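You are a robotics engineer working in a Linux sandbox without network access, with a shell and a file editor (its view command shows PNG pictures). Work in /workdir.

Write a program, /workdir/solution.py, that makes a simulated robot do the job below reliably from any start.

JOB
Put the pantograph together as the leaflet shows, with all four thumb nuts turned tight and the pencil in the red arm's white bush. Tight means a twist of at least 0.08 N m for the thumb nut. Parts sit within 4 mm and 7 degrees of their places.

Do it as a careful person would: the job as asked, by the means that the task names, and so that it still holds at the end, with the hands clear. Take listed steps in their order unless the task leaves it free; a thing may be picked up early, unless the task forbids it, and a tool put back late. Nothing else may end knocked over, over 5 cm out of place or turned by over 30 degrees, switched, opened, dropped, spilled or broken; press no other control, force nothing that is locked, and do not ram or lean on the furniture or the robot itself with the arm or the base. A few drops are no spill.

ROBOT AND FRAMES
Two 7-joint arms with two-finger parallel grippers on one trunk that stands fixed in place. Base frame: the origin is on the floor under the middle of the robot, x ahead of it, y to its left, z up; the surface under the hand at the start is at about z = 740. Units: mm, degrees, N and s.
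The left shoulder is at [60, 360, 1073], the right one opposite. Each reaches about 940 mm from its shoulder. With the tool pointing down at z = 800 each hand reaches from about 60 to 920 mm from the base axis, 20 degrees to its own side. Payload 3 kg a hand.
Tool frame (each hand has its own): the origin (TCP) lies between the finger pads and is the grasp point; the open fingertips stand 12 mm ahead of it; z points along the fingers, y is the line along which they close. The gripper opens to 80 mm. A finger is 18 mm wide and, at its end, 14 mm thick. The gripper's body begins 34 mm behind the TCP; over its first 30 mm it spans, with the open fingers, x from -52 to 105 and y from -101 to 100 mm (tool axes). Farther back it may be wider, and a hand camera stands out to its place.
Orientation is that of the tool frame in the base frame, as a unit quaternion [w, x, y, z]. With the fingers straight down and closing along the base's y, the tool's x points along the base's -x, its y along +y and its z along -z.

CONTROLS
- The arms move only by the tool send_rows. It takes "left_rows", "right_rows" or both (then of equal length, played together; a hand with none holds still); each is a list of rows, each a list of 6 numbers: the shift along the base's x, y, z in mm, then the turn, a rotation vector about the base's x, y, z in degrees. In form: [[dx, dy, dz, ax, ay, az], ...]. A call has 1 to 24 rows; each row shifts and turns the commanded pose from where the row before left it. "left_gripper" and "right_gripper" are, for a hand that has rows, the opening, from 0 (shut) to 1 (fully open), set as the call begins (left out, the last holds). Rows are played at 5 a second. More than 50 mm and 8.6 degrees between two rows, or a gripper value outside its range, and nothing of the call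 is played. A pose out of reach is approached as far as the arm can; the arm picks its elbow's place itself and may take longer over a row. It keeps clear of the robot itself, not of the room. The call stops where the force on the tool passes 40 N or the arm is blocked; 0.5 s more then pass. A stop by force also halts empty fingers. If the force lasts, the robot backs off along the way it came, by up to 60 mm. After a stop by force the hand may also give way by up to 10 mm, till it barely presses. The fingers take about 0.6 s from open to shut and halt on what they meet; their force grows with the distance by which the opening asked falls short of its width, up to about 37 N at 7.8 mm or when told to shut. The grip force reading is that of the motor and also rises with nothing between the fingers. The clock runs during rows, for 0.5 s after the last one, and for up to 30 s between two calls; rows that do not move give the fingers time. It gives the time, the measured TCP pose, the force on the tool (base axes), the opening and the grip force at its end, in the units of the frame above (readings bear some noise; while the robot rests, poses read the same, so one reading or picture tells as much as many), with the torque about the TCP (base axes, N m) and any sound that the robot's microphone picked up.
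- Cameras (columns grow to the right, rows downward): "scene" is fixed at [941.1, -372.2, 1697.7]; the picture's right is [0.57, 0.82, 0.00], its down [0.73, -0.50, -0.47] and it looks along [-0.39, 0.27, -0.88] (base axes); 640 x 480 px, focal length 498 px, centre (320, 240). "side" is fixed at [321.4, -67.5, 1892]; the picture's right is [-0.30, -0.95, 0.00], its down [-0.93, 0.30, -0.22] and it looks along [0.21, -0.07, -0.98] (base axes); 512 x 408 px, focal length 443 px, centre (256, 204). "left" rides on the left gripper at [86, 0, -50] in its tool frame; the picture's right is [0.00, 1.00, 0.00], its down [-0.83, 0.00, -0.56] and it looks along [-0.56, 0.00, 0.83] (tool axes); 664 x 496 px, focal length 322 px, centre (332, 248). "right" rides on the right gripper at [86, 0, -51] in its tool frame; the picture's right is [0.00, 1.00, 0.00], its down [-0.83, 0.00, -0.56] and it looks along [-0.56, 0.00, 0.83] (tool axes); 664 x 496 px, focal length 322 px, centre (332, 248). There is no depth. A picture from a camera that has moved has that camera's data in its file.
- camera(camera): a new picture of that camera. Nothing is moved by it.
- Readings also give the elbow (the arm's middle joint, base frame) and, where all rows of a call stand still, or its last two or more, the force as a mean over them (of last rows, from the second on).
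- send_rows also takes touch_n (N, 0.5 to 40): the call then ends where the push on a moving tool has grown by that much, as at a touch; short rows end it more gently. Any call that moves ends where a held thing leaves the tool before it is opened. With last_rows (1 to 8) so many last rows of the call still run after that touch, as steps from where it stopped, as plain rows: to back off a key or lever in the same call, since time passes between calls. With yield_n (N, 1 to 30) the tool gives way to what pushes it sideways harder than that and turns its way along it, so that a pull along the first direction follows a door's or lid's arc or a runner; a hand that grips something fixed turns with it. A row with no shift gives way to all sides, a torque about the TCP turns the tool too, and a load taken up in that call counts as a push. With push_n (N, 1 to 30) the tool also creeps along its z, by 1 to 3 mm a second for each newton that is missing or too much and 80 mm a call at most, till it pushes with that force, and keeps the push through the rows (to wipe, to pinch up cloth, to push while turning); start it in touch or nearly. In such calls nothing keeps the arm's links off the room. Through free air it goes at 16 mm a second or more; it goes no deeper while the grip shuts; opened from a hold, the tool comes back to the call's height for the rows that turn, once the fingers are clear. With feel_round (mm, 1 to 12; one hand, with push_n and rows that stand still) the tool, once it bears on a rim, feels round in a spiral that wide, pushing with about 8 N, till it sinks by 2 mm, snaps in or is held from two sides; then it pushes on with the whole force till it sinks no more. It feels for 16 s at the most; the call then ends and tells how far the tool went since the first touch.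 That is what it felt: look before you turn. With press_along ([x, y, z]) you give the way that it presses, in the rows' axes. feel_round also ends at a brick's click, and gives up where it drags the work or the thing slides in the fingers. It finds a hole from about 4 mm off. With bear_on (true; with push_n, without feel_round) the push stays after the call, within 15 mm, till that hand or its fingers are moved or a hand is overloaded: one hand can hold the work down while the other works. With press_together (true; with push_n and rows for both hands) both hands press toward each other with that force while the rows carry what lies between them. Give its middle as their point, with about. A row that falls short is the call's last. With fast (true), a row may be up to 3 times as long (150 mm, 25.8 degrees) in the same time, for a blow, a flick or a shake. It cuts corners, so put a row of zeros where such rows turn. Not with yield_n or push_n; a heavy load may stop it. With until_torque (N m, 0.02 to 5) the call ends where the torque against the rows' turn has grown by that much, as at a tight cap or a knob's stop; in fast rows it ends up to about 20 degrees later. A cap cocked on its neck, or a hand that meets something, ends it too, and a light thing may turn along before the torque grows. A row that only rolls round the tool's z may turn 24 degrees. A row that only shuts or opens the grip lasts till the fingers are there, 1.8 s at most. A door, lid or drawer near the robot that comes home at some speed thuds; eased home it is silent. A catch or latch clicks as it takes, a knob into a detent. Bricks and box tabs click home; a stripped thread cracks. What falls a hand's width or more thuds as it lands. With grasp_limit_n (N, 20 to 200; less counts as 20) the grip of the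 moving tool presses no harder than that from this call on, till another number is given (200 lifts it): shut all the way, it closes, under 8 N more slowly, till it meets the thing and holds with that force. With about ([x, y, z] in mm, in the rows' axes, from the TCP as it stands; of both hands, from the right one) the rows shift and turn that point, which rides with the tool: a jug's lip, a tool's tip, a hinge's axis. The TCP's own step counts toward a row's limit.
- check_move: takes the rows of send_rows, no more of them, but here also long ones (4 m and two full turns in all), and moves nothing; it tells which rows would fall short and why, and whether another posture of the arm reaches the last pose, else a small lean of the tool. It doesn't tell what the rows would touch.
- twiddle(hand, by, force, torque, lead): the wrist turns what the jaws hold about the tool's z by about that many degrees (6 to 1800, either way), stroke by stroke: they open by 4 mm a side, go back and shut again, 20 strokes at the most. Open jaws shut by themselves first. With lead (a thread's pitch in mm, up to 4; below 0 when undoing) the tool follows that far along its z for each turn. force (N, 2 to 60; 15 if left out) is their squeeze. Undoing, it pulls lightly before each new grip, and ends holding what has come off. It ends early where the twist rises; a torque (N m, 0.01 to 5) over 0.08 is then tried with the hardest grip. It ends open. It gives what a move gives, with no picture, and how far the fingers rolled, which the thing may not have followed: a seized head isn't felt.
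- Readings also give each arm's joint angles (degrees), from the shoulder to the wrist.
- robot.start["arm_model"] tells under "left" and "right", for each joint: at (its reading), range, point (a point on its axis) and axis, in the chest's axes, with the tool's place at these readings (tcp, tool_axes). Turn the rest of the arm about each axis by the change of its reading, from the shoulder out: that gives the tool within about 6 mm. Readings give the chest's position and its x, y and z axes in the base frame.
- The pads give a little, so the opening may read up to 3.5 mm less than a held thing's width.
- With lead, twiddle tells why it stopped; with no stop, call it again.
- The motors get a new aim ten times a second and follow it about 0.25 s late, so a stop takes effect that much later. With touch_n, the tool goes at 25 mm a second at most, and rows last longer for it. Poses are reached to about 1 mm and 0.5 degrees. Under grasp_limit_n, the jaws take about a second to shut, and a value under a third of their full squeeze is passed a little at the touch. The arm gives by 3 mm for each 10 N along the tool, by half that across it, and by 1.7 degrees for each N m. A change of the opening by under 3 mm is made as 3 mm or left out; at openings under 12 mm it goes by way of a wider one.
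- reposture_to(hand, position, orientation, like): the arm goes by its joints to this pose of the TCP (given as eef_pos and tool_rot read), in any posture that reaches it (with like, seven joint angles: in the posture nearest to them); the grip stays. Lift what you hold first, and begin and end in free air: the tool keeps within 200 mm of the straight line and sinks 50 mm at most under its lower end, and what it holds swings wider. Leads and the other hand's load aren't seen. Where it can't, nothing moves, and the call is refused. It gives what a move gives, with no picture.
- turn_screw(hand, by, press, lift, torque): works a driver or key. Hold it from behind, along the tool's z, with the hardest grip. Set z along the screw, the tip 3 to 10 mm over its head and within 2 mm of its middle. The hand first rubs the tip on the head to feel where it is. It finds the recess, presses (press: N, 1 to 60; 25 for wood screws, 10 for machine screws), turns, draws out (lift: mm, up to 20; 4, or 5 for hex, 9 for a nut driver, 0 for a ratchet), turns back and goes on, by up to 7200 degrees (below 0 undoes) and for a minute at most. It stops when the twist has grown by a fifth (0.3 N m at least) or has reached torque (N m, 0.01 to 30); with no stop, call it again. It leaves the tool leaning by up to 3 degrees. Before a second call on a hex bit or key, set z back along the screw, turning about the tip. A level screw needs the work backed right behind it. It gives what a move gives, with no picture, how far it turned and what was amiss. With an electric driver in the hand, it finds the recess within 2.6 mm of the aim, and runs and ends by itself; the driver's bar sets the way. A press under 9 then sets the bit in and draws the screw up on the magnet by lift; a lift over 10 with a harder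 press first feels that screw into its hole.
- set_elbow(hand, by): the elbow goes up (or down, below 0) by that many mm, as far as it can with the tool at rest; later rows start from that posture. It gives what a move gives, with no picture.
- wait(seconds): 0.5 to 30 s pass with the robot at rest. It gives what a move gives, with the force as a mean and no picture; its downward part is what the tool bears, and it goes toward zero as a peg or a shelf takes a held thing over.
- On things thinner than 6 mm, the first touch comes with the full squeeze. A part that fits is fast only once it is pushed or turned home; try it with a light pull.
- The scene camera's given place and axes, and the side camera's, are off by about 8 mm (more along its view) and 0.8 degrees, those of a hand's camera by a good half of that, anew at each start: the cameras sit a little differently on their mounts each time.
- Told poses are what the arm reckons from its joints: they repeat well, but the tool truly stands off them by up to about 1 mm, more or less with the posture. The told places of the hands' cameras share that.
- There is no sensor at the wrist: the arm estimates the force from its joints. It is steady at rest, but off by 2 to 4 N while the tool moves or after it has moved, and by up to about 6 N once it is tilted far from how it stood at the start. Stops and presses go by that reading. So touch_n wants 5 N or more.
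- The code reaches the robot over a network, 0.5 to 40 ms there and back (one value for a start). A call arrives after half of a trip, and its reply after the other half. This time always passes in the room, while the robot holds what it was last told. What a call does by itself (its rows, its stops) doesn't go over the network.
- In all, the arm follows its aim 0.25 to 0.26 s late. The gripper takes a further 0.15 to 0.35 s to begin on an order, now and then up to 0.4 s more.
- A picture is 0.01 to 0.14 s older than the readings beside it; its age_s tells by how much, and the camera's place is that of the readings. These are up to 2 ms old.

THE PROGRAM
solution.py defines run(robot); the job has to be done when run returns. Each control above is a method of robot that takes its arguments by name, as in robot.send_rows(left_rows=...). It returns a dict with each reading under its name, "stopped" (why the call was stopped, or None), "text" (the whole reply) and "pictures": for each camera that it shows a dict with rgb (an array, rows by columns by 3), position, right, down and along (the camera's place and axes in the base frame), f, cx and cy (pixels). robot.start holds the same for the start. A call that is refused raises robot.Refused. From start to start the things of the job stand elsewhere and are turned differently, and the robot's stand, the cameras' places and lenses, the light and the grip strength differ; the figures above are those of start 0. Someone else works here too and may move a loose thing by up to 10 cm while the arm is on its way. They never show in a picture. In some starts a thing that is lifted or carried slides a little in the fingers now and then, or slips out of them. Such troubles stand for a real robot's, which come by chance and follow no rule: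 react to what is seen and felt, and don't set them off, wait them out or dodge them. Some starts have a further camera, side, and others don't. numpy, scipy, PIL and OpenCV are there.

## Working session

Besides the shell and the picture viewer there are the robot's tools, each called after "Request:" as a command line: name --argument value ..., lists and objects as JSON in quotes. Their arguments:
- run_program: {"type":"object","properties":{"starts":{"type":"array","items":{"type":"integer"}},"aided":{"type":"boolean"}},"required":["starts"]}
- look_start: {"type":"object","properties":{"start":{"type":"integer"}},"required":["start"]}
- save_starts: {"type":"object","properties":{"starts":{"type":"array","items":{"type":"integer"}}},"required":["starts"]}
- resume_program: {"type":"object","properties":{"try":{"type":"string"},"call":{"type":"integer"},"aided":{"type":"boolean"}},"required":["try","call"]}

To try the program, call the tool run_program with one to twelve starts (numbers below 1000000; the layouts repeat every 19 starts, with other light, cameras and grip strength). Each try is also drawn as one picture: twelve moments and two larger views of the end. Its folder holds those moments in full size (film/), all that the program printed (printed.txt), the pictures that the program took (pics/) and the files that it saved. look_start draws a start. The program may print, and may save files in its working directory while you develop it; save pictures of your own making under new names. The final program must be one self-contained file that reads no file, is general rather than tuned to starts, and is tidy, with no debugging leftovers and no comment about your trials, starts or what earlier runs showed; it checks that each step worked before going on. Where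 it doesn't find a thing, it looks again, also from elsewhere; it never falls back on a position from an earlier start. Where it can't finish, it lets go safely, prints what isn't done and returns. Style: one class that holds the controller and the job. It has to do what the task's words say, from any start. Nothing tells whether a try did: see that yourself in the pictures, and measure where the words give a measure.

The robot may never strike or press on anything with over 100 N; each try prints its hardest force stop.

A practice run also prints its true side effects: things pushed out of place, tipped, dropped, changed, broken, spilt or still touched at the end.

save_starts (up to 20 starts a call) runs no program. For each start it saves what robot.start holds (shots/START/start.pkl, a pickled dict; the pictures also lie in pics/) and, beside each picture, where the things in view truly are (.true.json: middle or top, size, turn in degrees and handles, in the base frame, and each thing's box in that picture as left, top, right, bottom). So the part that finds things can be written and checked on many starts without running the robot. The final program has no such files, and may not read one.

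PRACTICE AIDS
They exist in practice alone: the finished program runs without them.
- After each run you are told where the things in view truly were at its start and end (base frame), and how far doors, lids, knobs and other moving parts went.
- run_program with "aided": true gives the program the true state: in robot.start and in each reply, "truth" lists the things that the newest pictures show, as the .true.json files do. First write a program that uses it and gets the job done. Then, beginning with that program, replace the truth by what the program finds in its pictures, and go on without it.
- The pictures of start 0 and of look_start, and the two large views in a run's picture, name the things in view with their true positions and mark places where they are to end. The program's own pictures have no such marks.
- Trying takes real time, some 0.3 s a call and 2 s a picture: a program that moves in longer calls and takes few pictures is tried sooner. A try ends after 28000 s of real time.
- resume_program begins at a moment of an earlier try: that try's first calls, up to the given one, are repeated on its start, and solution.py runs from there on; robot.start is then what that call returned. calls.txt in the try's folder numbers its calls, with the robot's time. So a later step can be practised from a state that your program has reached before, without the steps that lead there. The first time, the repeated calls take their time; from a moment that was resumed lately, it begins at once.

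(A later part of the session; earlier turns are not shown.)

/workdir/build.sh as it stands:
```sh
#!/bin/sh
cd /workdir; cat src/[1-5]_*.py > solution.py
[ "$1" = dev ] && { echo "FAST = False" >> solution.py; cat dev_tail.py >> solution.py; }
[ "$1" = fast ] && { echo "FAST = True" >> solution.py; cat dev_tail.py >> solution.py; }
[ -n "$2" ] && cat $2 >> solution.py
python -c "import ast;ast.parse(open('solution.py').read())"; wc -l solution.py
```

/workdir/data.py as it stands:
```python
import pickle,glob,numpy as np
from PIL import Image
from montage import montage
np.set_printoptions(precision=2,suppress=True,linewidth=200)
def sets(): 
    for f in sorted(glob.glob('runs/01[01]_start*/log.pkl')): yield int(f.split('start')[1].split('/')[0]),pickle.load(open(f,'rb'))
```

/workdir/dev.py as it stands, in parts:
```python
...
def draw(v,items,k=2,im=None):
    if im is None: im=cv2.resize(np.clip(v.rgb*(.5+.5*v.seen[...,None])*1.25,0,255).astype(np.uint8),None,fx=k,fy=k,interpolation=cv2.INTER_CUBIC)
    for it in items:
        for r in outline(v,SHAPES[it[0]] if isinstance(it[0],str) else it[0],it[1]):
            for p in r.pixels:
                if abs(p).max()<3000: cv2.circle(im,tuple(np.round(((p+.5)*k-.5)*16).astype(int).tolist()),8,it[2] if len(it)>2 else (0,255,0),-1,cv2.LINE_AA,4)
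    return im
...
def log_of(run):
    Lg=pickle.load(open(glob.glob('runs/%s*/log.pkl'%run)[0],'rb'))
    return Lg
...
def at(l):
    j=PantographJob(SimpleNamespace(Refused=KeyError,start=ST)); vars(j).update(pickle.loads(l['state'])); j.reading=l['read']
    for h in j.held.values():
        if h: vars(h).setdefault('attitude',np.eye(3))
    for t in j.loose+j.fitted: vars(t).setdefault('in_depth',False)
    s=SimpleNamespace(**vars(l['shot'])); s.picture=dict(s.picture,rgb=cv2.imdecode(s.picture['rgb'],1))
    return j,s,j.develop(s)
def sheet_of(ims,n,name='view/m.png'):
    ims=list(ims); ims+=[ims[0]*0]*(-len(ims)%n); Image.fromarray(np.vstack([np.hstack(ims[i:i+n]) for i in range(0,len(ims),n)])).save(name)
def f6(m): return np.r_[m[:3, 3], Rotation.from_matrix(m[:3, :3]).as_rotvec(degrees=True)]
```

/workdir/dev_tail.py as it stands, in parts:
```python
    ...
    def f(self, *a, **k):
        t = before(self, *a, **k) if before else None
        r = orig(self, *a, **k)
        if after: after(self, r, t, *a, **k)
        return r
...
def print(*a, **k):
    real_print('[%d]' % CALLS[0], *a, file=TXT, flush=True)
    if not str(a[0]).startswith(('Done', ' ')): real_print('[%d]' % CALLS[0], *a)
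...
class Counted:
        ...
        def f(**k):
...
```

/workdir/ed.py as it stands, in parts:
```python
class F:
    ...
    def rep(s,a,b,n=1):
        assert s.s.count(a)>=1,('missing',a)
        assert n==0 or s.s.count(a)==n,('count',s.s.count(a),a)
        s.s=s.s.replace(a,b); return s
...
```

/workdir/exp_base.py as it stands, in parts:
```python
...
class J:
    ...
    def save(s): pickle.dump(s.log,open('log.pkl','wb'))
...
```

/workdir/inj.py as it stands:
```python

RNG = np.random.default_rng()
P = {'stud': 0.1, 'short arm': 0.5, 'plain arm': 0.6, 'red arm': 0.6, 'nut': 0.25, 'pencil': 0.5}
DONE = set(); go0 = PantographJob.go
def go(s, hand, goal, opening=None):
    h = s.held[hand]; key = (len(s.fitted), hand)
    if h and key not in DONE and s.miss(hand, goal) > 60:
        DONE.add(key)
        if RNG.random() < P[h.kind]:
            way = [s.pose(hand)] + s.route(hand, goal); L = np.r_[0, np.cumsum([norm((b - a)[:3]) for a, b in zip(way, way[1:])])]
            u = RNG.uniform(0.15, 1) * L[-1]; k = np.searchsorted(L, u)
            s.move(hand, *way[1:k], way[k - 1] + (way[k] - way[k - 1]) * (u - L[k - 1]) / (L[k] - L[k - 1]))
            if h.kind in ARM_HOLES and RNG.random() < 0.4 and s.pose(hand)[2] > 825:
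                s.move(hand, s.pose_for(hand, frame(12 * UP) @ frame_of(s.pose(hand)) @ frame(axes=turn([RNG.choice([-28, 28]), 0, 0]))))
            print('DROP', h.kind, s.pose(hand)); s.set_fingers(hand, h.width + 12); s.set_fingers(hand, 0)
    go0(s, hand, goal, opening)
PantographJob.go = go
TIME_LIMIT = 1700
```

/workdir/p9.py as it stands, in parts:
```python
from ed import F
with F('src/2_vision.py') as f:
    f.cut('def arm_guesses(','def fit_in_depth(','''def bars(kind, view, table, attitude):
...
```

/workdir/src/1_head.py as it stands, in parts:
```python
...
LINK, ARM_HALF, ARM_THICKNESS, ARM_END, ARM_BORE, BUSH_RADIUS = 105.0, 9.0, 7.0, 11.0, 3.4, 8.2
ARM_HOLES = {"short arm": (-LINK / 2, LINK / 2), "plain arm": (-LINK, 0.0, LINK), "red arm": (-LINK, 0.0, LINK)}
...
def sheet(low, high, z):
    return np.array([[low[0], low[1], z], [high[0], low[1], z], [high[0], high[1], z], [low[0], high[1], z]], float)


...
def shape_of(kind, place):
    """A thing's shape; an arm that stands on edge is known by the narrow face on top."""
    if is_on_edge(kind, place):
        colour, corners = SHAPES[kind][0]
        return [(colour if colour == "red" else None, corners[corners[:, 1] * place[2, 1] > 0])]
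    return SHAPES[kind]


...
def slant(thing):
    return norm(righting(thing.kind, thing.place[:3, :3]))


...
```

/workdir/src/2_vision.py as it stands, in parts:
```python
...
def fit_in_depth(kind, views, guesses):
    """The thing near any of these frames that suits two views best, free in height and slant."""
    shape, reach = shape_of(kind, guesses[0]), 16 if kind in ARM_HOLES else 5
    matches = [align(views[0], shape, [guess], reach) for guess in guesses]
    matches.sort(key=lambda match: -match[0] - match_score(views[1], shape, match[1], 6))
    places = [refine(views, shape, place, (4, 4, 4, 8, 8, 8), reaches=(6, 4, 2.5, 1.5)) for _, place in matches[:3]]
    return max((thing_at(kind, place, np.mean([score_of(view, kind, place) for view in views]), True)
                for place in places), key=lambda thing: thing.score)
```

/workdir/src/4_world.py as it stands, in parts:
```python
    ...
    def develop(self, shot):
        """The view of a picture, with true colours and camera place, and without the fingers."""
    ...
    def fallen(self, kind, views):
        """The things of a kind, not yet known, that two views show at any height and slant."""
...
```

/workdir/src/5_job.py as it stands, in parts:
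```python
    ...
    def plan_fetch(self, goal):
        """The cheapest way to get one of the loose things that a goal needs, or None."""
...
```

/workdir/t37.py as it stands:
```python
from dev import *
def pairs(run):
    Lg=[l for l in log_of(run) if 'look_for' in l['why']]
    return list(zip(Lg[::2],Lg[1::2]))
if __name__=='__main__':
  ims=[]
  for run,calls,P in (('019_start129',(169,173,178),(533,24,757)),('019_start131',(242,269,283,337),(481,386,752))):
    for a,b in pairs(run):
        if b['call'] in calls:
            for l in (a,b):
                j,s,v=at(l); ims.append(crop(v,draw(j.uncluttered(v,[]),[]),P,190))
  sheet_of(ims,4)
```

```bash
cd /workdir && cat ed.py && cat > p10.py <<'EOF'
from ed import F
with F('src/2_vision.py') as f:
    f.rep('''    shape, reach = shape_of(kind, guesses[0]), 16 if kind in ARM_HOLES else 5
''','''    shape, reach = shape_of(kind, guesses[0]), 16 if kind in ARM_HOLES else 5
    if shape[0][0] == "pale":
        shape = [("pale", sheet(shape[0][1][0], shape[0][1][-1], ARM_THICKNESS))] + shape[1:]
''')
EOF
python p10.py && ./build.sh fast inj.py && cat sh.sh mkres.py dev.py && source sh.sh && grep -n "DROP\|can't\|no short\|FALLEN\|set down" runs/019_start116/log.txt | head -40
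```

```text
class F:
    def __init__(s,p): s.p='/workdir/'+p; s.s=open(s.p).read()
    def rep(s,a,b,n=1):
        assert s.s.count(a)>=1,('missing',a)
        assert n==0 or s.s.count(a)==n,('count',s.s.count(a),a)
        s.s=s.s.replace(a,b); return s
    def cut(s,a,b,new):
        i=s.s.index(a); k=s.s.index(b,i+1) if b else len(s.s); s.s=s.s[:i]+new+s.s[k:]; return s
    def __enter__(s): return s
    def __exit__(s,t,*a):
        if not t: open(s.p,'w').write(s.s)
1761 solution.py
sh () 
{ 
    awk -F'[][]' -v a=$2 -v b=$3 '$2>=a && $2<=b' runs/$1*/log.txt | grep -v "board off" | sed 's/; the commanded pose is now the measured one//; s/stopped in row/row/' | cut -c1-170
}
# usage: mkres.py run:call:ngoals ...  -> res.py ; resume at that call (must be a camera call)
from dev import *
import base64,zlib
S={}
for a in sys.argv[1:]:
    run,call,n=a.split(':'); l=min(log_of(run),key=lambda l:abs(l['call']-int(call))); print(run,l['call'],l['read']['time_s'],l['why'][-4:])
    S[l['read']['time_s']]=(l['state'],l['read'],int(n),l['call'])
st={k:v for k,v in ST.items() if k!='pictures'}
open('res.py','w').write('''
import base64, zlib
STATES, ST0 = pickle.loads(zlib.decompress(base64.b64decode(%r)))
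def run(robot):
    global TIME_LIMIT
    key = min(STATES, key=lambda k: abs(k - robot.start.get('time_s', 0))) if len(STATES) > 1 else list(STATES)[0]
    state, read, n, CALLS[0] = STATES[key]
    job = PantographJob(SimpleNamespace(Refused=robot.Refused, start=ST0)); vars(job).update(pickle.loads(state)); job.reading = read
    job.robot = Counted(robot); job.robot.start = read; t = time.time(); TIME_LIMIT = 900
    for h in job.held.values():
        if h: vars(h).setdefault('attitude', np.eye(3))
    try:
        for _ in range(n):
            if job.goals and job.complete(job.goals[0]): print("Done:", job.goals.pop(0).name)
            else: break
        job.finish()
    except Exception: print(traceback.format_exc()[-900:])
    pickle.dump(LOG, open('log.pkl', 'wb')); print('pictures', len(LOG), 'calls', CALLS[0], 'real %%.0f' %% (time.time() - t))
'''%base64.b64encode(zlib.compress(pickle.dumps((S,st)))))
import sys,time
from data import *
from PIL import Image
for f in ('1_head','2_vision'): exec(open('/workdir/src/%s.py'%f).read())
def told(pic): return frame(pic['position'],Rotation.from_matrix(np.transpose([pic['right'],pic['down'],pic['along']])).as_matrix())
def view_of(l,tint=np.ones(3),mount=np.zeros(6)):
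    pic=l['pic']; cam=told(pic); tool=cam@inv(frame(CAMERA_PLACE,CAMERA_AXES))
    v=make_view(pic['rgb']/tint,cam@nudged(np.eye(4),mount),pic['f'],(pic['cx']-.5,pic['cy']-.5),np.ones(pic['rgb'].shape[:2],np.uint8))
    f=FINGER_OUTLINE+[0,l['read'][l['hand']+'_opening']/2,0]
    v=hiding(v,[carry(tool,f),carry(tool,f*[1,-1,1])],3); v.tool=tool; v.told=cam; v.hand=l['hand']; return v
COL=dict(table=(0,110,110),brass=(255,220,0),red=(255,0,0),wood=(130,70,30),pale=(60,120,40),white=(200,200,200),black=(30,30,200),grey=(55,55,55))
def paint(v): return np.clip(sum(v.maps[k][...,None]*np.array(c) for k,c in COL.items())*(.4+.6*v.seen[...,None]),0,255).astype(np.uint8)
def draw(v,items,k=2,im=None):
    if im is None: im=cv2.resize(np.clip(v.rgb*(.5+.5*v.seen[...,None])*1.25,0,255).astype(np.uint8),None,fx=k,fy=k,interpolation=cv2.INTER_CUBIC)
    for it in items:
        for r in outline(v,SHAPES[it[0]] if isinstance(it[0],str) else it[0],it[1]):
            for p in r.pixels:
                if abs(p).max()<3000: cv2.circle(im,tuple(np.round(((p+.5)*k-.5)*16).astype(int).tolist()),8,it[2] if len(it)>2 else (0,255,0),-1,cv2.LINE_AA,4)
    return im
def crop(v,im,P,r,k=2):
    c=((project(v,np.array(P,float))+.5)*k).astype(int); im=np.pad(im,((600,600),(600,600),(0,0))); c=np.clip(c,-200,1500)+600
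    return im[c[1]-r:c[1]+r,c[0]-r:c[0]+r]
def tints(D): return {h:table_tint([l['pic']['rgb'] for l in D['log'] if l['hand']==h and l['tag']=='survey']) for h in SIDE}
exec(''.join(open('/workdir/src/%s.py'%f).read() for f in ('3_motion','4_world','5_job')))
def job_of(s,D):
    C=pickle.load(open('cal.pkl','rb')); t,M,BB=C[s]
    j=PantographJob(SimpleNamespace(Refused=KeyError,start=pickle.load(open('shots/0/start.pkl','rb'))))
    j.tint=t; j.mount={h:nudged(np.eye(4),M[h]) for h in SIDE}; j.board=BB['right']; j.table=j.board[2,3]-14
    for l in D['log']:
        c=told(l['pic']); l['shot']=SimpleNamespace(hand=l['hand'],picture=l['pic'],told=c,tool=c@inv(frame(CAMERA_PLACE,CAMERA_AXES)),opening=l['read'][l['hand']+'_opening'])
    return j
NAME={'joint stud':'stud','thumb nut':'nut','weighted pencil':'pencil','short arm':'short arm','long plain arm':'plain arm','long red arm':'red arm'}
def log_of(run):
    Lg=pickle.load(open(glob.glob('runs/%s*/log.pkl'%run)[0],'rb'))
    return Lg
ST=pickle.load(open('shots/0/start.pkl','rb'))
def at(l):
    j=PantographJob(SimpleNamespace(Refused=KeyError,start=ST)); vars(j).update(pickle.loads(l['state'])); j.reading=l['read']
    for h in j.held.values():
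        if h: vars(h).setdefault('attitude',np.eye(3))
    for t in j.loose+j.fitted: vars(t).setdefault('in_depth',False)
    s=SimpleNamespace(**vars(l['shot'])); s.picture=dict(s.picture,rgb=cv2.imdecode(s.picture['rgb'],1))
    return j,s,j.develop(s)
def sheet_of(ims,n,name='view/m.png'):
    ims=list(ims); ims+=[ims[0]*0]*(-len(ims)%n); Image.fromarray(np.vstack([np.hstack(ims[i:i+n]) for i in range(0,len(ims),n)])).save(name)
def f6(m): return np.r_[m[:3, 3], Rotation.from_matrix(m[:3, :3]).as_rotvec(degrees=True)]
14:[55]   120s set down right
39:[122]   227s set down right
54:[157] DROP plain arm [705.1 384.  834.1   0.1   0.2 -31.9]
56:[164]   297s FALLEN plain arm [705.7 384.  762.8  -1.3  -5.1 148.1] slant 4 score 0.69
70:[189] DROP short arm [665.1 320.4 832.2  -0.2  -0.3 -27.1]
72:[196]   359s FALLEN short arm [668.2 351.2 745.    0.7  -6.2 174.3] slant 4 score 0.70
86:[222] DROP red arm [ 687.   106.4  845.4  -13.6  -24.2 -119.4]
88:[229]   426s FALLEN red arm [698.6 103.4 781.8  82.1  39.9  41.1] slant 1 score 0.70
93:[237]   459s set down left
94:[237] the red arm: the red arm can't be set down
95:[237]   459s set down left
96:[237] the red arm: the red arm can't be set down
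97:[237]   459s set down left
98:[237] the red arm: the red arm can't be set down
99:[237]   459s set down left
100:[237] the red arm: the red arm can't be set down
101:[237]   459s set down left
102:[237] the red arm: the red arm can't be set down
103:[237]   459s set down left
104:[237] the red arm: the red arm can't be set down
105:[237]   459s set down left
106:[237] the red arm: the red arm can't be set down
107:[237]   459s set down left
```

```bash
cd /workdir && for s in 127 128 131 129; do echo == $s; grep -n "DROP\|can't\|no short\|FALLEN\|set down\|Done" runs/019_start$s/log.txt | cut -c1-170 | head -32; done
```

```text
== 127
5:[36] DROP stud [ 722.8 -224.7  835.1    0.1    0.1   20.4]
7:[43]   89s FALLEN stud [ 722.9 -224.2  740.     0.     0.    19.9] slant 0 score 0.80
17:[64] Done: the stud in the far pocket
26:[85] Done: the stud in the left pocket
35:[102] Done: the stud in the right pocket
39:[109] DROP stud [ 626.2 -130.4  838.1   -0.2   -0.4   10.7]
41:[116]   201s FALLEN stud [ 624.1 -121.   762.5  -61.7  -73.8  -61.7] slant 0 score 0.61
50:[141]   248s set down left
60:[162] Done: the stud in the near pocket
65:[175] DROP plain arm [589.7 102.4 845.  -22.3  16.4 -36.1]
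67:[182]   309s FALLEN plain arm [578.4  94.7 763.3  36.8  99.7 106.8] slant 4 score 0.70
72:[188]   336s set down left
73:[188] the long plain arm: the plain arm can't be set down
74:[188]   336s set down left
75:[188] the long plain arm: the plain arm can't be set down
76:[188]   336s set down left
77:[188] the long plain arm: the plain arm can't be set down
78:[188]   336s set down left
79:[188] the long plain arm: the plain arm can't be set down
80:[188]   336s set down left
81:[188] the long plain arm: the plain arm can't be set down
82:[188]   336s set down left
83:[188] the long plain arm: the plain arm can't be set down
84:[188]   336s set down left
85:[188] the long plain arm: the plain arm can't be set down
86:[188]   336s set down left
== 128
10:[48] Done: the stud in the far pocket
21:[77] Done: the stud in the left pocket
30:[95] Done: the stud in the right pocket
39:[117] Done: the stud in the near pocket
43:[130] DROP plain arm [587.9 289.8 833.    0.1   0.3 -34.8]
45:[137]   230s FALLEN plain arm [583.5 284.7 763.   33.7 101.7 110.4] slant 5 score 0.67
50:[146]   259s set down left
51:[146] the long plain arm: the plain arm can't be set down
52:[146]   259s set down left
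53:[146] the long plain arm: the plain arm can't be set down
54:[146]   259s set down left
55:[146] the long plain arm: the plain arm can't be set down
56:[146]   259s set down left
57:[146] the long plain arm: the plain arm can't be set down
58:[146]   259s set down left
59:[146] the long plain arm: the plain arm can't be set down
60:[146]   259s set down left
61:[146] the long plain arm: the plain arm can't be set down
62:[146]   259s set down left
63:[146] the long plain arm: the plain arm can't be set down
64:[146]   259s set down left
== 131
10:[47] Done: the stud in the far pocket
19:[69] Done: the stud in the left pocket
22:[84]   166s FALLEN stud [593.5 177.5 739.6   0.    0.   94.3] slant 0 score 0.65
27:[92] DROP stud [542.9 141.8 838.    0.2   0.1   2.4]
29:[99]   191s FALLEN stud [542.5 142.7 754.1   0.   -0.   92.4] slant 0 score 0.49
39:[120] Done: the stud in the right pocket
48:[138] Done: the stud in the near pocket
52:[147] DROP plain arm [469.1 340.9 844.7 -25.9  10.7 -22.3]
54:[154]   285s FALLEN plain arm [479.2 370.4 757.8   1.8  -8.3 163.6] slant 6 score 0.70
64:[167] Done: the long plain arm
68:[177] DROP short arm [481.7 346.4 832.   -0.4   0.1   9.2]
71:[188]   369s FALLEN short arm [479.9 387.2 748.6   5.6   3.5   1. ] slant 7 score 0.45
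81:[209] Done: the lower short arm
91:[229] Done: the red arm
95:[242]   461s FALLEN short arm [476.4 386.1 756.2  19.7   2.7   0.6] slant 20 score 0.38
102:[269]   585s FALLEN short arm [479.  388.  748.5  18.7   2.7   0.7] slant 19 score 0.67
109:[283]   621s FALLEN short arm [480.1 383.  754.8 -29.6   2.3   0. ] slant 30 score 0.41
117:[297]   651s FALLEN short arm [480.2 386.3 752.4   5.1   2.8  -0.7] slant 6 score 0.40
131:[337]   793s FALLEN short arm [ 480.5  382.1  751.3   -3.7 -124.5 -128.5] slant 3 score 0.70
136:[343]   813s set down left
137:[343] the upper short arm: the short arm can't be set down
138:[343]   813s set down left
139:[343] the upper short arm: the short arm can't be set down
140:[343]   813s set down left
141:[343] the upper short arm: the short arm can't be set down
142:[343]   813s set down left
143:[343] the upper short arm: the short arm can't be set down
144:[343]   813s set down left
== 129
10:[45] Done: the stud in the far pocket
19:[62] Done: the stud in the left pocket
28:[84] Done: the stud in the right pocket
37:[100] Done: the stud in the near pocket
41:[109] DROP plain arm [536.5  57.2 843.7  19.7 -19.8 -44.9]
44:[120]   230s FALLEN plain arm [585.4 103.5 751.5  -6.6 -16.5 135.7] slant 14 score 0.56
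49:[129]   263s set down left
59:[154] Done: the long plain arm
63:[162] DROP short arm [523.4  17.8 830.3   0.1   0.2 -40.7]
77:[200] Done: the lower short arm
86:[221] Done: the red arm
96:[247]   534s FALLEN short arm [532.   25.  752.4  -1.5  -3.7 134.2] slant 3 score 0.69
98:[247] the upper short arm: no short arm can be gripped
99:[252]   557s FALLEN short arm [532.6  24.8 751.3  -3.7  -8.1 133.9] slant 7 score 0.68
101:[252] the upper short arm: no short arm can be gripped
102:[256]   576s FALLEN short arm [532.4  25.  752.6  -4.7 -11.9 133.8] slant 10 score 0.69
104:[256] the upper short arm: no short arm can be gripped
105:[260]   595s FALLEN short arm [533.2  25.8 754.7  -9.7 -26.8 131.8] slant 23 score 0.70
107:[260] the upper short arm: no short arm can be gripped
108:[264]   612s FALLEN short arm [532.6  25.1 752.5  -4.3 -10.8 133.8] slant 9 score 0.70
110:[264] the upper short arm: no short arm can be gripped
111:[268]   630s FALLEN short arm [532.4  24.9 752.1  -2.7  -6.7 134. ] slant 6 score 0.68
113:[268] the upper short arm: no short arm can be gripped
114:[272]   646s FALLEN short arm [532.5  24.6 752.3  -3.4  -8.5 133.9] slant 7 score 0.68
116:[272] the upper short arm: no short arm can be gripped
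117:[276]   661s FALLEN short arm [532.4  24.9 752.4  -4.5 -11.1 133.8] slant 9 score 0.69
119:[276] the upper short arm: no short arm can be gripped
```

```bash
cd /workdir && python - <<'EOF'
from dev import *
for run,c in (('116',229),('127',182),('128',137),('131',337),('129',247)):
    print(run,[(l['call'],l['why'][-3]) for l in log_of('019_start'+run) if c-6<=l['call']<=c+9])
EOF
ls runs | tail -14
```

```text
116 [(227, 'look_for'), (229, 'look_for'), (232, 'inspect')]
127 [(180, 'look_for'), (182, 'look_for'), (184, 'inspect')]
128 [(135, 'look_for'), (137, 'look_for'), (139, 'inspect')]
131 [(331, 'look_for'), (333, 'look_for'), (335, 'look_for'), (337, 'look_for'), (339, 'inspect')]
129 [(241, 'look_for'), (245, 'look_for'), (247, 'look_for'), (250, 'look_for'), (252, 'look_for'), (254, 'look_for'), (256, 'look_for')]
018_start95
018_start96
019_start116
019_start117
019_start118
019_start122
019_start126
019_start127
019_start128
019_start129
019_start130
019_start131
019_start132
019_start133
```

```bash
cd /workdir && python mkres.py 019_start116:232:1 019_start127:184:1 019_start128:139:1 019_start131:339:1 019_start129:250:1 && ./build.sh fast res.py && cat > t42.py <<'EOF'
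from t37 import *
np.set_printoptions(precision=1,suppress=True,linewidth=200)
for a,b in pairs('019_start129'):
    if b['call'] in (247,252,256,260):
        j,s,v0=at(a); v1=j.develop(at(b)[1]); kind=j.goals[0].kind; t0=time.time()
        F=j.fallen(kind,[v0,v1]); print(b['call'],[(f6(t.place),slant(t),t.score) for t in F]); j.loose+=F
        p=j.plan_fetch(j.goals[0]); print(p and (p.use,p.hand,p.pose,p.cost,getattr(p,'shift',None)),time.time()-t0)
        if b['call']==247:
            im=draw(v0,[(t.kind,t.place) for t in F]); Image.fromarray(im).resize((996,744)).save('view/m.png')
EOF
python t42.py
```

```text
019_start116 232 451.2 ['approach', 'inspect', 'photograph', 'keep']
019_start127 184 328.9 ['approach', 'inspect', 'photograph', 'keep']
019_start128 139 249.3 ['approach', 'inspect', 'photograph', 'keep']
019_start131 339 805.8 ['approach', 'inspect', 'photograph', 'keep']
019_start129 250 554.2 ['<genexpr>', 'look_for', 'photograph', 'keep']
1761 solution.py
247 [(array([531.8,  24.7, 753.3,   0. ,   0. , 134.3]), np.float64(9.419563447471615e-17), np.float64(0.6890698730945587))]
('drag', 'right', array([531.8,  24.7, 772.3,   0. ,  -0. ,  44.3]), np.float64(31.54268276026455), array([ -6.8, -24.1,   0. ])) 14.031466960906982
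252 [(array([531.9,  24.3, 753.3,  -0. ,  -0. , 134.1]), np.float64(9.59208965907161e-18), np.float64(0.6651188790798187))]
('drag', 'right', array([531.9,  24.3, 772.3,   0. ,  -0. ,  44.1]), np.float64(31.502615806075696), array([ -6.8, -24. ,   0. ])) 14.22955870628357
256 [(array([531.3,  24.3, 753.3,  -0. ,  -0. , 134.3]), np.float64(3.540392419113082e-16), np.float64(0.6746076703071594))]
('drag', 'right', array([531.3,  24.3, 772.3,   0. ,  -0. ,  44.3]), np.float64(31.4192591667798), array([ -6.8, -24.1,   0. ])) 14.562437295913696
260 [(array([531.8,  24.2, 753.3,  -0. ,  -0. , 134.2]), np.float64(2.8650839183100477e-16), np.float64(0.6744222104549408))]
('drag', 'right', array([531.8,  24.2, 772.3,   0. ,  -0. ,  44.2]), np.float64(31.469026358979885), array([ -6.8, -24.1,   0. ])) 16.406858921051025
```

Request:
resume_program --try "019_start128" --call 139

```text
start 128: the program ran to its end; ended at 299 s after 32 calls; force stops 0; side effects: none; picture: runs/020_start128/film.png
truly, at the start (base frame, mm): joint stud middle [497.0, -335.0, 763.0], turned -54.0 degrees; joint stud middle [797.0, -285.0, 763.0], turned 14.0 degrees; joint stud middle [603.0, -404.0, 763.0], turned -26.0 degrees; joint stud middle [687.0, -412.0, 763.0], turned -138.0 degrees; long plain arm middle [532.0, 449.0, 758.0], turned -22.0 degrees; short arm middle [515.0, 408.0, 758.0], turned -22.0 degrees; short arm middle [482.0, 327.0, 758.0], turned -22.0 degrees; long red arm middle [499.0, 368.0, 758.0], turned -22.0 degrees; weighted pencil middle [641.0, -140.0, 748.0], turned -83.0 degrees; thumb nut middle [755.0, -192.0, 747.0], turned 174.0 degrees; thumb nut middle [562.0, -306.0, 747.0], turned 90.0 degrees; thumb nut middle [726.0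, -133.0, 747.0], turned 157.0 degrees; thumb nut middle [523.0, -186.0, 747.0], turned -116.0 degrees; leaflet middle [915.0, 138.0, 873.0], turned -99.0 degrees; stud holder middle [663.0, -245.0, 756.0], turned -90.0 degrees
truly, at the end (base frame, mm): joint stud middle [636.0, 5.0, 768.0], turned -90.0 degrees; joint stud middle [710.0, 80.0, 768.0], turned 0.0 degrees; joint stud middle [636.0, 155.0, 768.0], turned 0.0 degrees; joint stud middle [563.0, 80.0, 768.0], turned -91.0 degrees; long plain arm middle [636.0, 155.0, 770.0], turned -45.0 degrees; short arm middle [515.0, 408.0, 758.0], turned -22.0 degrees; short arm middle [483.0, 326.0, 758.0], turned -24.0 degrees; long red arm middle [499.0, 368.0, 758.0], turned -22.0 degrees; weighted pencil middle [641.0, -140.0, 748.0], turned -83.0 degrees; thumb nut middle [755.0, -192.0, 747.0], turned 174.0 degrees; thumb nut middle [562.0, -306.0, 747.0], turned 90.0 degrees; thumb nut middle [726.0, -133.0, 747.0], turned 157.0 degrees; thumb nut middle [523.0, -186.0, 747.0], turned -116.0 degrees; arm rest middle [507.0, 388.0, 747.0], turned -112.0 degrees; stud holder middle [663.0, -245.0, 756.0], turned -90.0 degrees
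[171] pictures 4 calls 171 real 57
```

```bash
cd /workdir && grep -v "board off" runs/020_start128/log.txt | cut -c1-170
```

```text
[141]   250s grasp plain arm left [585.2 286.6 776.5   0.   -0.  -36.2] move w 7.0 18.0 cost 14.4 score 1.03 J3 -11
[143]   255s lowered, left -0.0 [-0.1  0.1  0.   0.1  0.1] F [0.8, -0.3, -1.8] 
[144]   256s closed 6.3 37.3
[145]   257s set down left
[147]   264s lowered, left -0.6 [ 0.5  0.6 -0.2 -0.  -0.1] F [0.3, -0.5, 1.6] 
[151]   269s grasp plain arm left [489.  -13.8 767.1   0.   -0.  -66.3] fit w 18.0 29.0 cost 11.2 score 0.77 J3 -2
[157]   277s lowered, left 0.3 [ 0.4  0.3 -0.2 -0.   0.1] F [0.0, -0.1, 0.0] 
[158]   278s closed 16.8 38.1
[161]   282s grip change [-0.1 -0.1 -0.1  0.  -0.3  0. ] score 0.44 open 16.8
[167]   292s lowered, left -0.5 [ 0.2  0.3 -0.3 -0.1  0.2] F [-0.3, -0.4, 0.1] 
[170]   295s in place [-0.3  0.2  0.8 -0.1  0.2  0.2] 0.51
[170] Done: the long plain arm
[171] pictures 4 calls 171 real 57
```

Request:
resume_program --try "019_start116" --call 232

```text
start 116: the program ran to its end; ended at 596 s after 46 calls; force stops 0; side effects: none; picture: runs/021_start116/film.png
truly, at the start (base frame, mm): joint stud middle [464.0, -41.0, 763.0], turned 106.0 degrees; joint stud middle [757.0, -95.0, 763.0], turned 32.0 degrees; joint stud middle [869.0, -243.0, 763.0], turned 122.0 degrees; joint stud middle [656.0, -295.0, 763.0], turned -99.0 degrees; long plain arm middle [720.0, 516.0, 758.0], turned -22.0 degrees; short arm middle [704.0, 475.0, 758.0], turned -22.0 degrees; short arm middle [671.0, 393.0, 758.0], turned -22.0 degrees; long red arm middle [687.0, 434.0, 758.0], turned -22.0 degrees; weighted pencil middle [657.0, -103.0, 748.0], turned -66.0 degrees; thumb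 nut middle [577.0, -313.0, 747.0], turned -155.0 degrees; thumb nut middle [482.0, -213.0, 747.0], turned 48.0 degrees; thumb nut middle [528.0, -111.0, 747.0], turned 174.0 degrees; thumb nut middle [604.0, -168.0, 747.0], turned 180.0 degrees; stud holder middle [713.0, -195.0, 756.0], turned -90.0 degrees; arm rest middle [695.0, 455.0, 747.0], turned -112.0 degrees
truly, at the end (base frame, mm): joint stud middle [760.0, 130.0, 768.0], turned 91.0 degrees; joint stud middle [687.0, 55.0, 768.0], turned 0.0 degrees; joint stud middle [613.0, 130.0, 768.0], turned 90.0 degrees; joint stud middle [687.0, 205.0, 768.0], turned -90.0 degrees; long plain arm middle [686.0, 206.0, 770.0], turned -45.0 degrees; short arm middle [650.0, 94.0, 769.0], turned -46.0 degrees; short arm middle [669.0, 351.0, 746.0], turned -6.0 degrees; long red arm middle [687.0, 56.0, 777.0], turned -134.0 degrees; weighted pencil middle [657.0, -103.0, 748.0], turned -66.0 degrees; thumb nut middle [577.0, -313.0, 747.0], turned -155.0 degrees; thumb nut middle [482.0, -213.0, 747.0], turned 48.0 degrees; thumb nut middle [528.0, -111.0, 747.0], turned 174.0 degrees; thumb nut middle [604.0, -168.0, 747.0], turned 180.0 degrees; arm rest middle [695.0, 455.0, 747.0], turned -112.0 degrees; stud holder middle [713.0, -195.0, 756.0], turned -90.0 degrees
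[255] the red arm: the fingers met something beside the red arm
[278] pictures 10 calls 278 real 150
```

Request:
resume_program --try "019_start129" --call 250

```text
start 129: the program ran to its end; ended at 823 s after 76 calls; force stops 0; side effects: none; picture: runs/022_start129/film.png
truly, at the start (base frame, mm): joint stud middle [403.0, -239.0, 763.0], turned 85.0 degrees; joint stud middle [463.0, -261.0, 763.0], turned -161.0 degrees; joint stud middle [482.0, -494.0, 763.0], turned -21.0 degrees; joint stud middle [530.0, -242.0, 763.0], turned -107.0 degrees; long plain arm middle [631.0, 331.0, 758.0], turned -24.0 degrees; short arm middle [613.0, 290.0, 758.0], turned -24.0 degrees; short arm middle [578.0, 210.0, 758.0], turned -24.0 degrees; long red arm middle [595.0, 250.0, 758.0], turned -24.0 degrees; weighted pencil middle [330.0, -283.0, 748.0], turned 0.0 degrees; thumb nut middle [324.0, -413.0, 747.0], turned 108.0 degrees; thumb nut middle [353.0, -353.0, 747.0], turned 135.0 degrees; thumb nut middle [735.0, -376.0, 747.0], turned -95.0 degrees; thumb nut middle [445.0, -389.0, 747.0], turned -171.0 degrees; leaflet middle [755.0, -100.0, 873.0], turned -99.0 degrees; stud holder middle [563.0, -345.0, 756.0], turned -90.0 degrees
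truly, at the end (base frame, mm): joint stud middle [537.0, -95.0, 768.0], turned 90.0 degrees; joint stud middle [610.0, -20.0, 768.0], turned -180.0 degrees; joint stud middle [537.0, 55.0, 768.0], turned 0.0 degrees; joint stud middle [463.0, -20.0, 768.0], turned -90.0 degrees; long plain arm middle [536.0, 55.0, 770.0], turned -45.0 degrees; short arm middle [501.0, 18.0, 777.0], turned -134.0 degrees; short arm middle [501.0, -58.0, 769.0], turned -46.0 degrees; long red arm middle [538.0, -98.0, 790.0], turned -133.0 degrees; weighted pencil middle [330.0, -283.0, 748.0], turned 0.0 degrees; thumb nut middle [324.0, -413.0, 747.0], turned 108.0 degrees; thumb nut middle [353.0, -353.0, 747.0], turned 135.0 degrees; thumb nut middle [735.0, -376.0, 747.0], turned -95.0 degrees; thumb nut middle [445.0, -389.0, 747.0], turned -171.0 degrees; stud holder middle [563.0, -345.0, 756.0], turned -90.0 degrees; arm rest middle [604.0, 270.0, 747.0], turned -114.0 degrees
[274] the upper short arm: no short arm can be gripped
[282] the upper short arm: no short arm can be gripped
[326] pictures 23 calls 326 real 318
```

```bash
cd /workdir && grep -v "board off" runs/021_start116/log.txt | cut -c1-170; echo; grep -v "board off" runs/022_start129/log.txt | cut -c1-170; source sh.sh; sh 019_start129 200 245
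```

```text
[234]   452s grasp red arm left [ 701.   102.1  794.9    0.    -0.  -128. ] move w 7.0 18.0 cost 14.6 score 0.93 J3 30
[236]   456s lowered, left 0.3 [ 0.6  0.4  0.1 -0.1 -0. ] F [-1.5, -0.9, -1.2] 
[237]   458s closed 6.7 23.3
[238]   459s set down left
[240]   465s lowered, left -0.2 [-0.1  0.3  0.1 -0.3  0.1] F [-0.6, 0.8, -1.9] 
[247]    set_elbow [16.0, -13.4, -35.5, 147.4, -11.0, 44.0, -11.0]
[251]   489s FALLEN red arm [543.4  39.4 753.9   4.1  -4.8 -97.8] slant 6 score 0.70
[251]   489s LOOK red arm [546.8  38.9 763.8] ((15, -35), (15, 35)) True
[253]   524s grasp red arm left [542.3  39.3 767.1   0.   -0.  -97.9] fit w 18.0 29.0 cost 16.1 score 1.05 J3 -1
[255]   528s lowered, left 6.0 [ 0.8 -0.2  0.1 -0.1 -0.1] F [-0.2, 0.6, -1.0] stopped in row 7 (left h
[255] the red arm: the fingers met something beside the red arm
[260]   536s FALLEN red arm [559.9 101.5 753.7   6.5  -7.3 -96.6] slant 9 score 0.70
[260]   536s LOOK red arm [543.2  39.1 757.3] ((15, -35), (15, 35)) True
[262]   571s grasp red arm left [557.7 100.9 768.    0.   -0.  -96.8] fit w 18.0 29.0 cost 18.4 score 0.94 J3 -3
[264]   575s lowered, left 0.0 [-0.1 -0.4 -0.2  0.2 -0. ] F [0.5, 0.5, 0.7] 
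[265]   576s closed 17.0 22.9
[268]   580s grip change [ 0.1  0.  -0.8  0.   0.3 -0. ] score 0.68 open 17.0
[274]   588s lowered, left 0.2 [-0.1 -0.   0.2 -0.3 -0. ] F [-0.4, 0.6, -0.6] 
[277]   591s in place [ 0.2  0.   0.4  0.2  0.3 -0. ] 0.72
[277] Done: the red arm
[278] pictures 10 calls 278 real 150

[254]   559s LOOK short arm (560, 230) ((15, -35), (15, 35)) False
[258]   579s LOOK short arm (330, 230) ((15, -35), (15, 35)) False
[262]   599s LOOK short arm (560, 450) ((15, -35), (15, 35)) False
[266]   620s LOOK short arm (330, 450) ((15, -35), (15, 35)) False
[271]    set_elbow [8.6, 30.1, 31.0, 101.6, -15.2, 68.3, 11.0]
[272]   644s FALLEN short arm [532.   24.6 753.3   0.   -0.  134.2] slant 0 score 0.68
[272]   644s LOOK short arm (560, 0) ((15, -35), (15, 35)) True
[274] the upper short arm: no short arm can be gripped
[279]   676s FALLEN short arm [531.7  24.5 753.3  -0.   -0.  134.1] slant 0 score 0.67
[279]   676s LOOK short arm [532.1  24.7 756.1] ((15, -35), (15, 35)) True
[282] the upper short arm: no short arm can be gripped
[287]   715s FALLEN short arm [531.4  24.1 753.3  -0.   -0.  134.2] slant 0 score 0.67
[287]   715s LOOK short arm [532.   24.5 756.2] ((15, -35), (15, 35)) True
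[290]   740s grasp short arm right [532.   24.8 771.7   0.   -0.   44.3] drag w [-12.2 -43.3   0. ] 30 cost 36.2 score 0.71 J3 30
[292]   746s lowered, left 2.0 [ 0.2  0.6 -0.   0.1  0.1] F [-0.8, 1.4, -0.4] stopped in row 6 (right 
[300]    set_elbow [13.5, 18.3, 22.3, 118.9, 9.7, 49.5, 63.6]
[303]   773s FALLEN short arm [524.1  -6.3 753.3  -0.   -0.  134.8] slant 0 score 0.64
[303]   773s LOOK short arm [519.8 -18.5 756.1] ((15, -35), (15, 35)) True
[306]   792s grasp short arm left [524.1  -6.4 766.1   0.   -0.  -45.3] fit w 18.0 29.0 cost 15.3 score 0.82 J3 0
[312]   800s lowered, left 0.7 [-0.4  0.6  0.   0.1  0.3] F [-0.1, 0.3, 2.4] 
[313]   801s closed 17.1 23.0
[316]   806s grip change [-0.4  0.1  0.5  0.1 -0.5  0.2] score 0.58 open 17.1
[322]   815s lowered, left 1.9 [ 0.9 -0.3 -0.2  0.3 -0.1] F [0.3, 0.8, 5.2] 
[325]   818s in place [ 0.1 -1.1 -1.3  0.5  0.   0.1] 0.56
[325] Done: the upper short arm
[326] pictures 23 calls 326 real 318
[200]   410s in place [ 0.7  0.3 -0.6 -0.4 -0.  -0.1] 0.53
[200] Done: the lower short arm
[202]   414s grasp red arm left [594.1 250.4 761.6   0.   -0.  -23.7] fit w 18.0 29.0 cost 5.8 score 0.90 J3 -33
[208]   422s lowered, left -0.1 [ 0.7  0.6 -0.1 -0.1 -0.2] F [-0.1, -0.2, 1.8] 
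[209]   423s closed 17.5 23.2
[212]   429s grip change [-0.2  0.1  0.3  0.  -0.  -0.1] score 0.63 open 17.5
[218]   437s lowered, left 1.0 [-0.3  0.   0.  -0.1 -0. ] F [-0.4, 0.1, 2.9] 
[221]   439s in place [ 0.2 -0.4  0.2  0.2 -0.3 -0.1] 0.79
[221] Done: the red arm
[225]    set_elbow [50.5, 12.9, -38.1, 127.1, 23.2, 55.9, 31.9]
[226]   447s LOOK short arm (560, 230) ((15, -35), (15, 35)) False
[230]   467s LOOK short arm (330, 230) ((15, -35), (15, 35)) False
[232]    set_elbow [39.6, 13.6, -49.0, 129.3, 0.1, 52.8, -44.7]
[235]    set_elbow [30.9, 13.3, -42.7, 126.8, 16.9, 59.0, 12.3]
[236]   489s LOOK short arm (560, 450) ((15, -35), (15, 35)) False
[238]    set_elbow [2.9, -28.1, -14.4, 167.0, -21.1, 53.4, -29.5]
[241]   510s LOOK short arm (330, 450) ((15, -35), (15, 35)) False
[244]    set_elbow [9.2, 26.0, 27.1, 108.7, 3.1, 53.5, 67.6]
```

View /workdir/runs/022_start129/film.png

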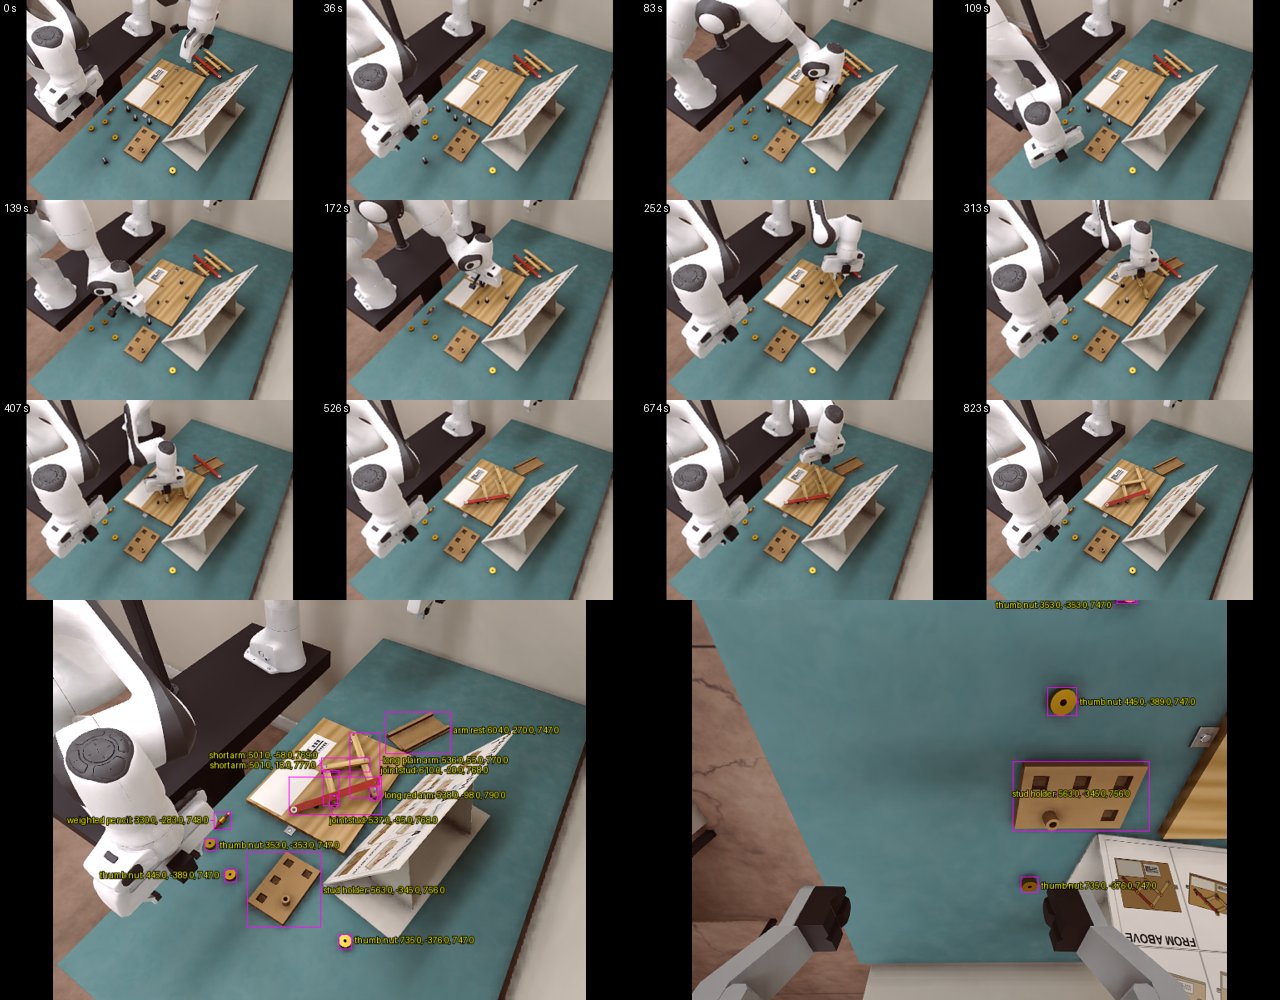

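```bash
cd /workdir && ls runs/022_start129 runs/019_start129 | head -30; sed -n '200,222p' runs/022_start129/calls.txt | cut -c1-200; echo; sed -n '200,222p' runs/019_start129/calls.txt | cut -c1-200; python - <<'EOF'
from dev import *
ims=[]
for run,calls in (('019_start129',(221,245,247)),('022_start129',(270,272,274,303,325))):
    L=log_of(run)
    for c in calls:
        l=min(L,key=lambda l:abs(l['call']-c)); j,s,v=at(l)
        red=[t for t in j.fitted if t.kind=='red arm']
        im=draw(v,[(t.kind,t.place) for t in red],k=1); cv2.putText(im,'%s %d'%(run[:3],l['call']),(10,30),0,1,(255,255,0),2); ims.append(cv2.resize(im,(498,372)))
sheet_of(ims,3)
EOF
```

```text
runs/019_start129:
calls.txt
film
film.png
log.pkl
log.txt
pics
printed.txt
solution.py

runs/022_start129:
calls.txt
film
film.png
log.pkl
log.txt
pics
printed.txt
solution.py
200 410.5 s camera
201 413.7 s send_rows
202 413.8 s camera
203 415.7 s send_rows
204 416.6 s send_rows
205 417.5 s send_rows
206 418.4 s send_rows
207 419.4 s send_rows
208 421.9 s send_rows
209 423.1 s send_rows
210 424.8 s send_rows
211 428.8 s send_rows
212 428.8 s camera
213 430.0 s send_rows
214 430.9 s send_rows
215 431.9 s send_rows
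216 432.8 s send_rows
217 433.7 s send_rows
218 436.8 s send_rows
219 437.7 s send_rows
220 439.4 s send_rows
221 439.5 s camera
222 443.6 s send_rows

200 410.5 s camera
201 413.7 s send_rows
202 413.8 s camera
203 415.7 s send_rows
204 416.6 s send_rows
205 417.5 s send_rows
206 418.4 s send_rows
207 419.4 s send_rows
208 421.9 s send_rows
209 423.1 s send_rows
210 424.8 s send_rows
211 428.8 s send_rows
212 428.8 s camera
213 430.0 s send_rows
214 430.9 s send_rows
215 431.9 s send_rows
216 432.8 s send_rows
217 433.7 s send_rows
218 436.8 s send_rows
219 437.7 s send_rows
220 439.4 s send_rows
221 439.5 s camera
222 443.6 s send_rows
```

View /workdir/view/m.png

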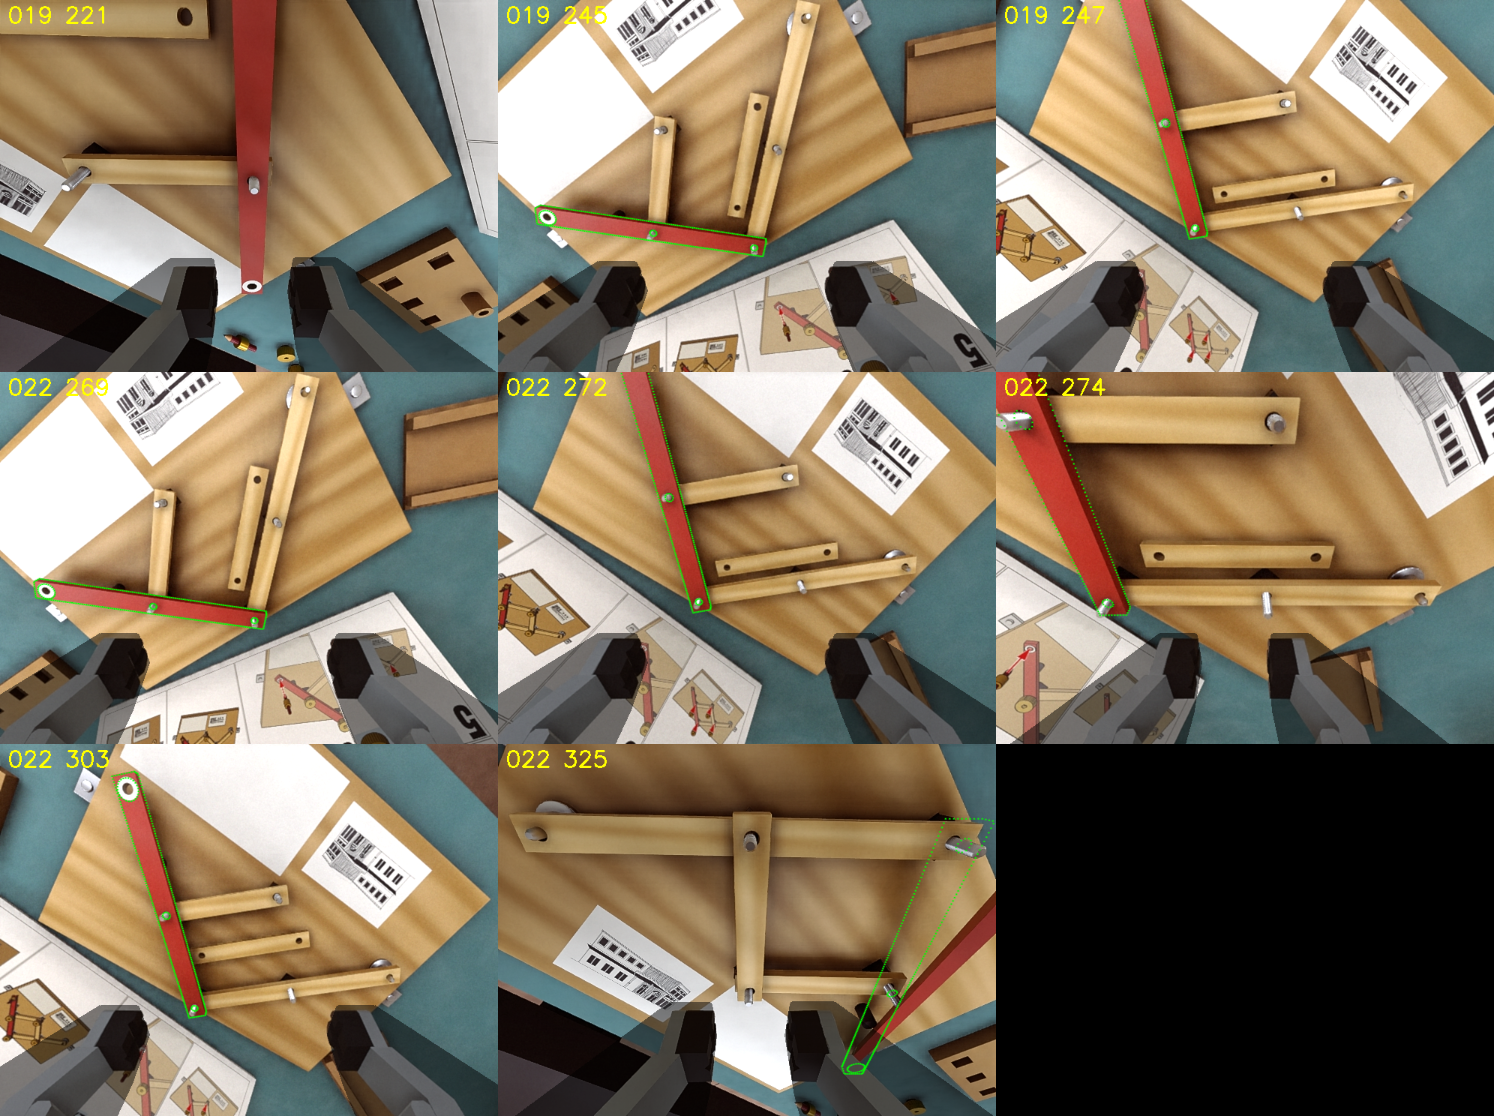

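```bash
cd /workdir && python - <<'EOF'
from dev import *
ims=[]
L=log_of('021_start116')
print([(l['call'],l['why'][-3]) for l in L])
for l in L[:7]:
    j,s,v=at(l)
    red=[t for t in j.loose if t.kind=='red arm']
    im=draw(v,[(t.kind,t.place) for t in red],k=1); cv2.putText(im,'%d'%(l['call']),(10,30),0,1,(255,255,0),2); ims.append(cv2.resize(im,(498,372)))
sheet_of(ims[:6],3)
EOF
```

```text
[(234, 'inspect'), (245, 'inspect'), (249, 'look_for'), (251, 'look_for'), (253, 'inspect'), (258, 'look_for'), (260, 'look_for'), (262, 'inspect'), (268, 'bring_over'), (277, 'check_place')]
```

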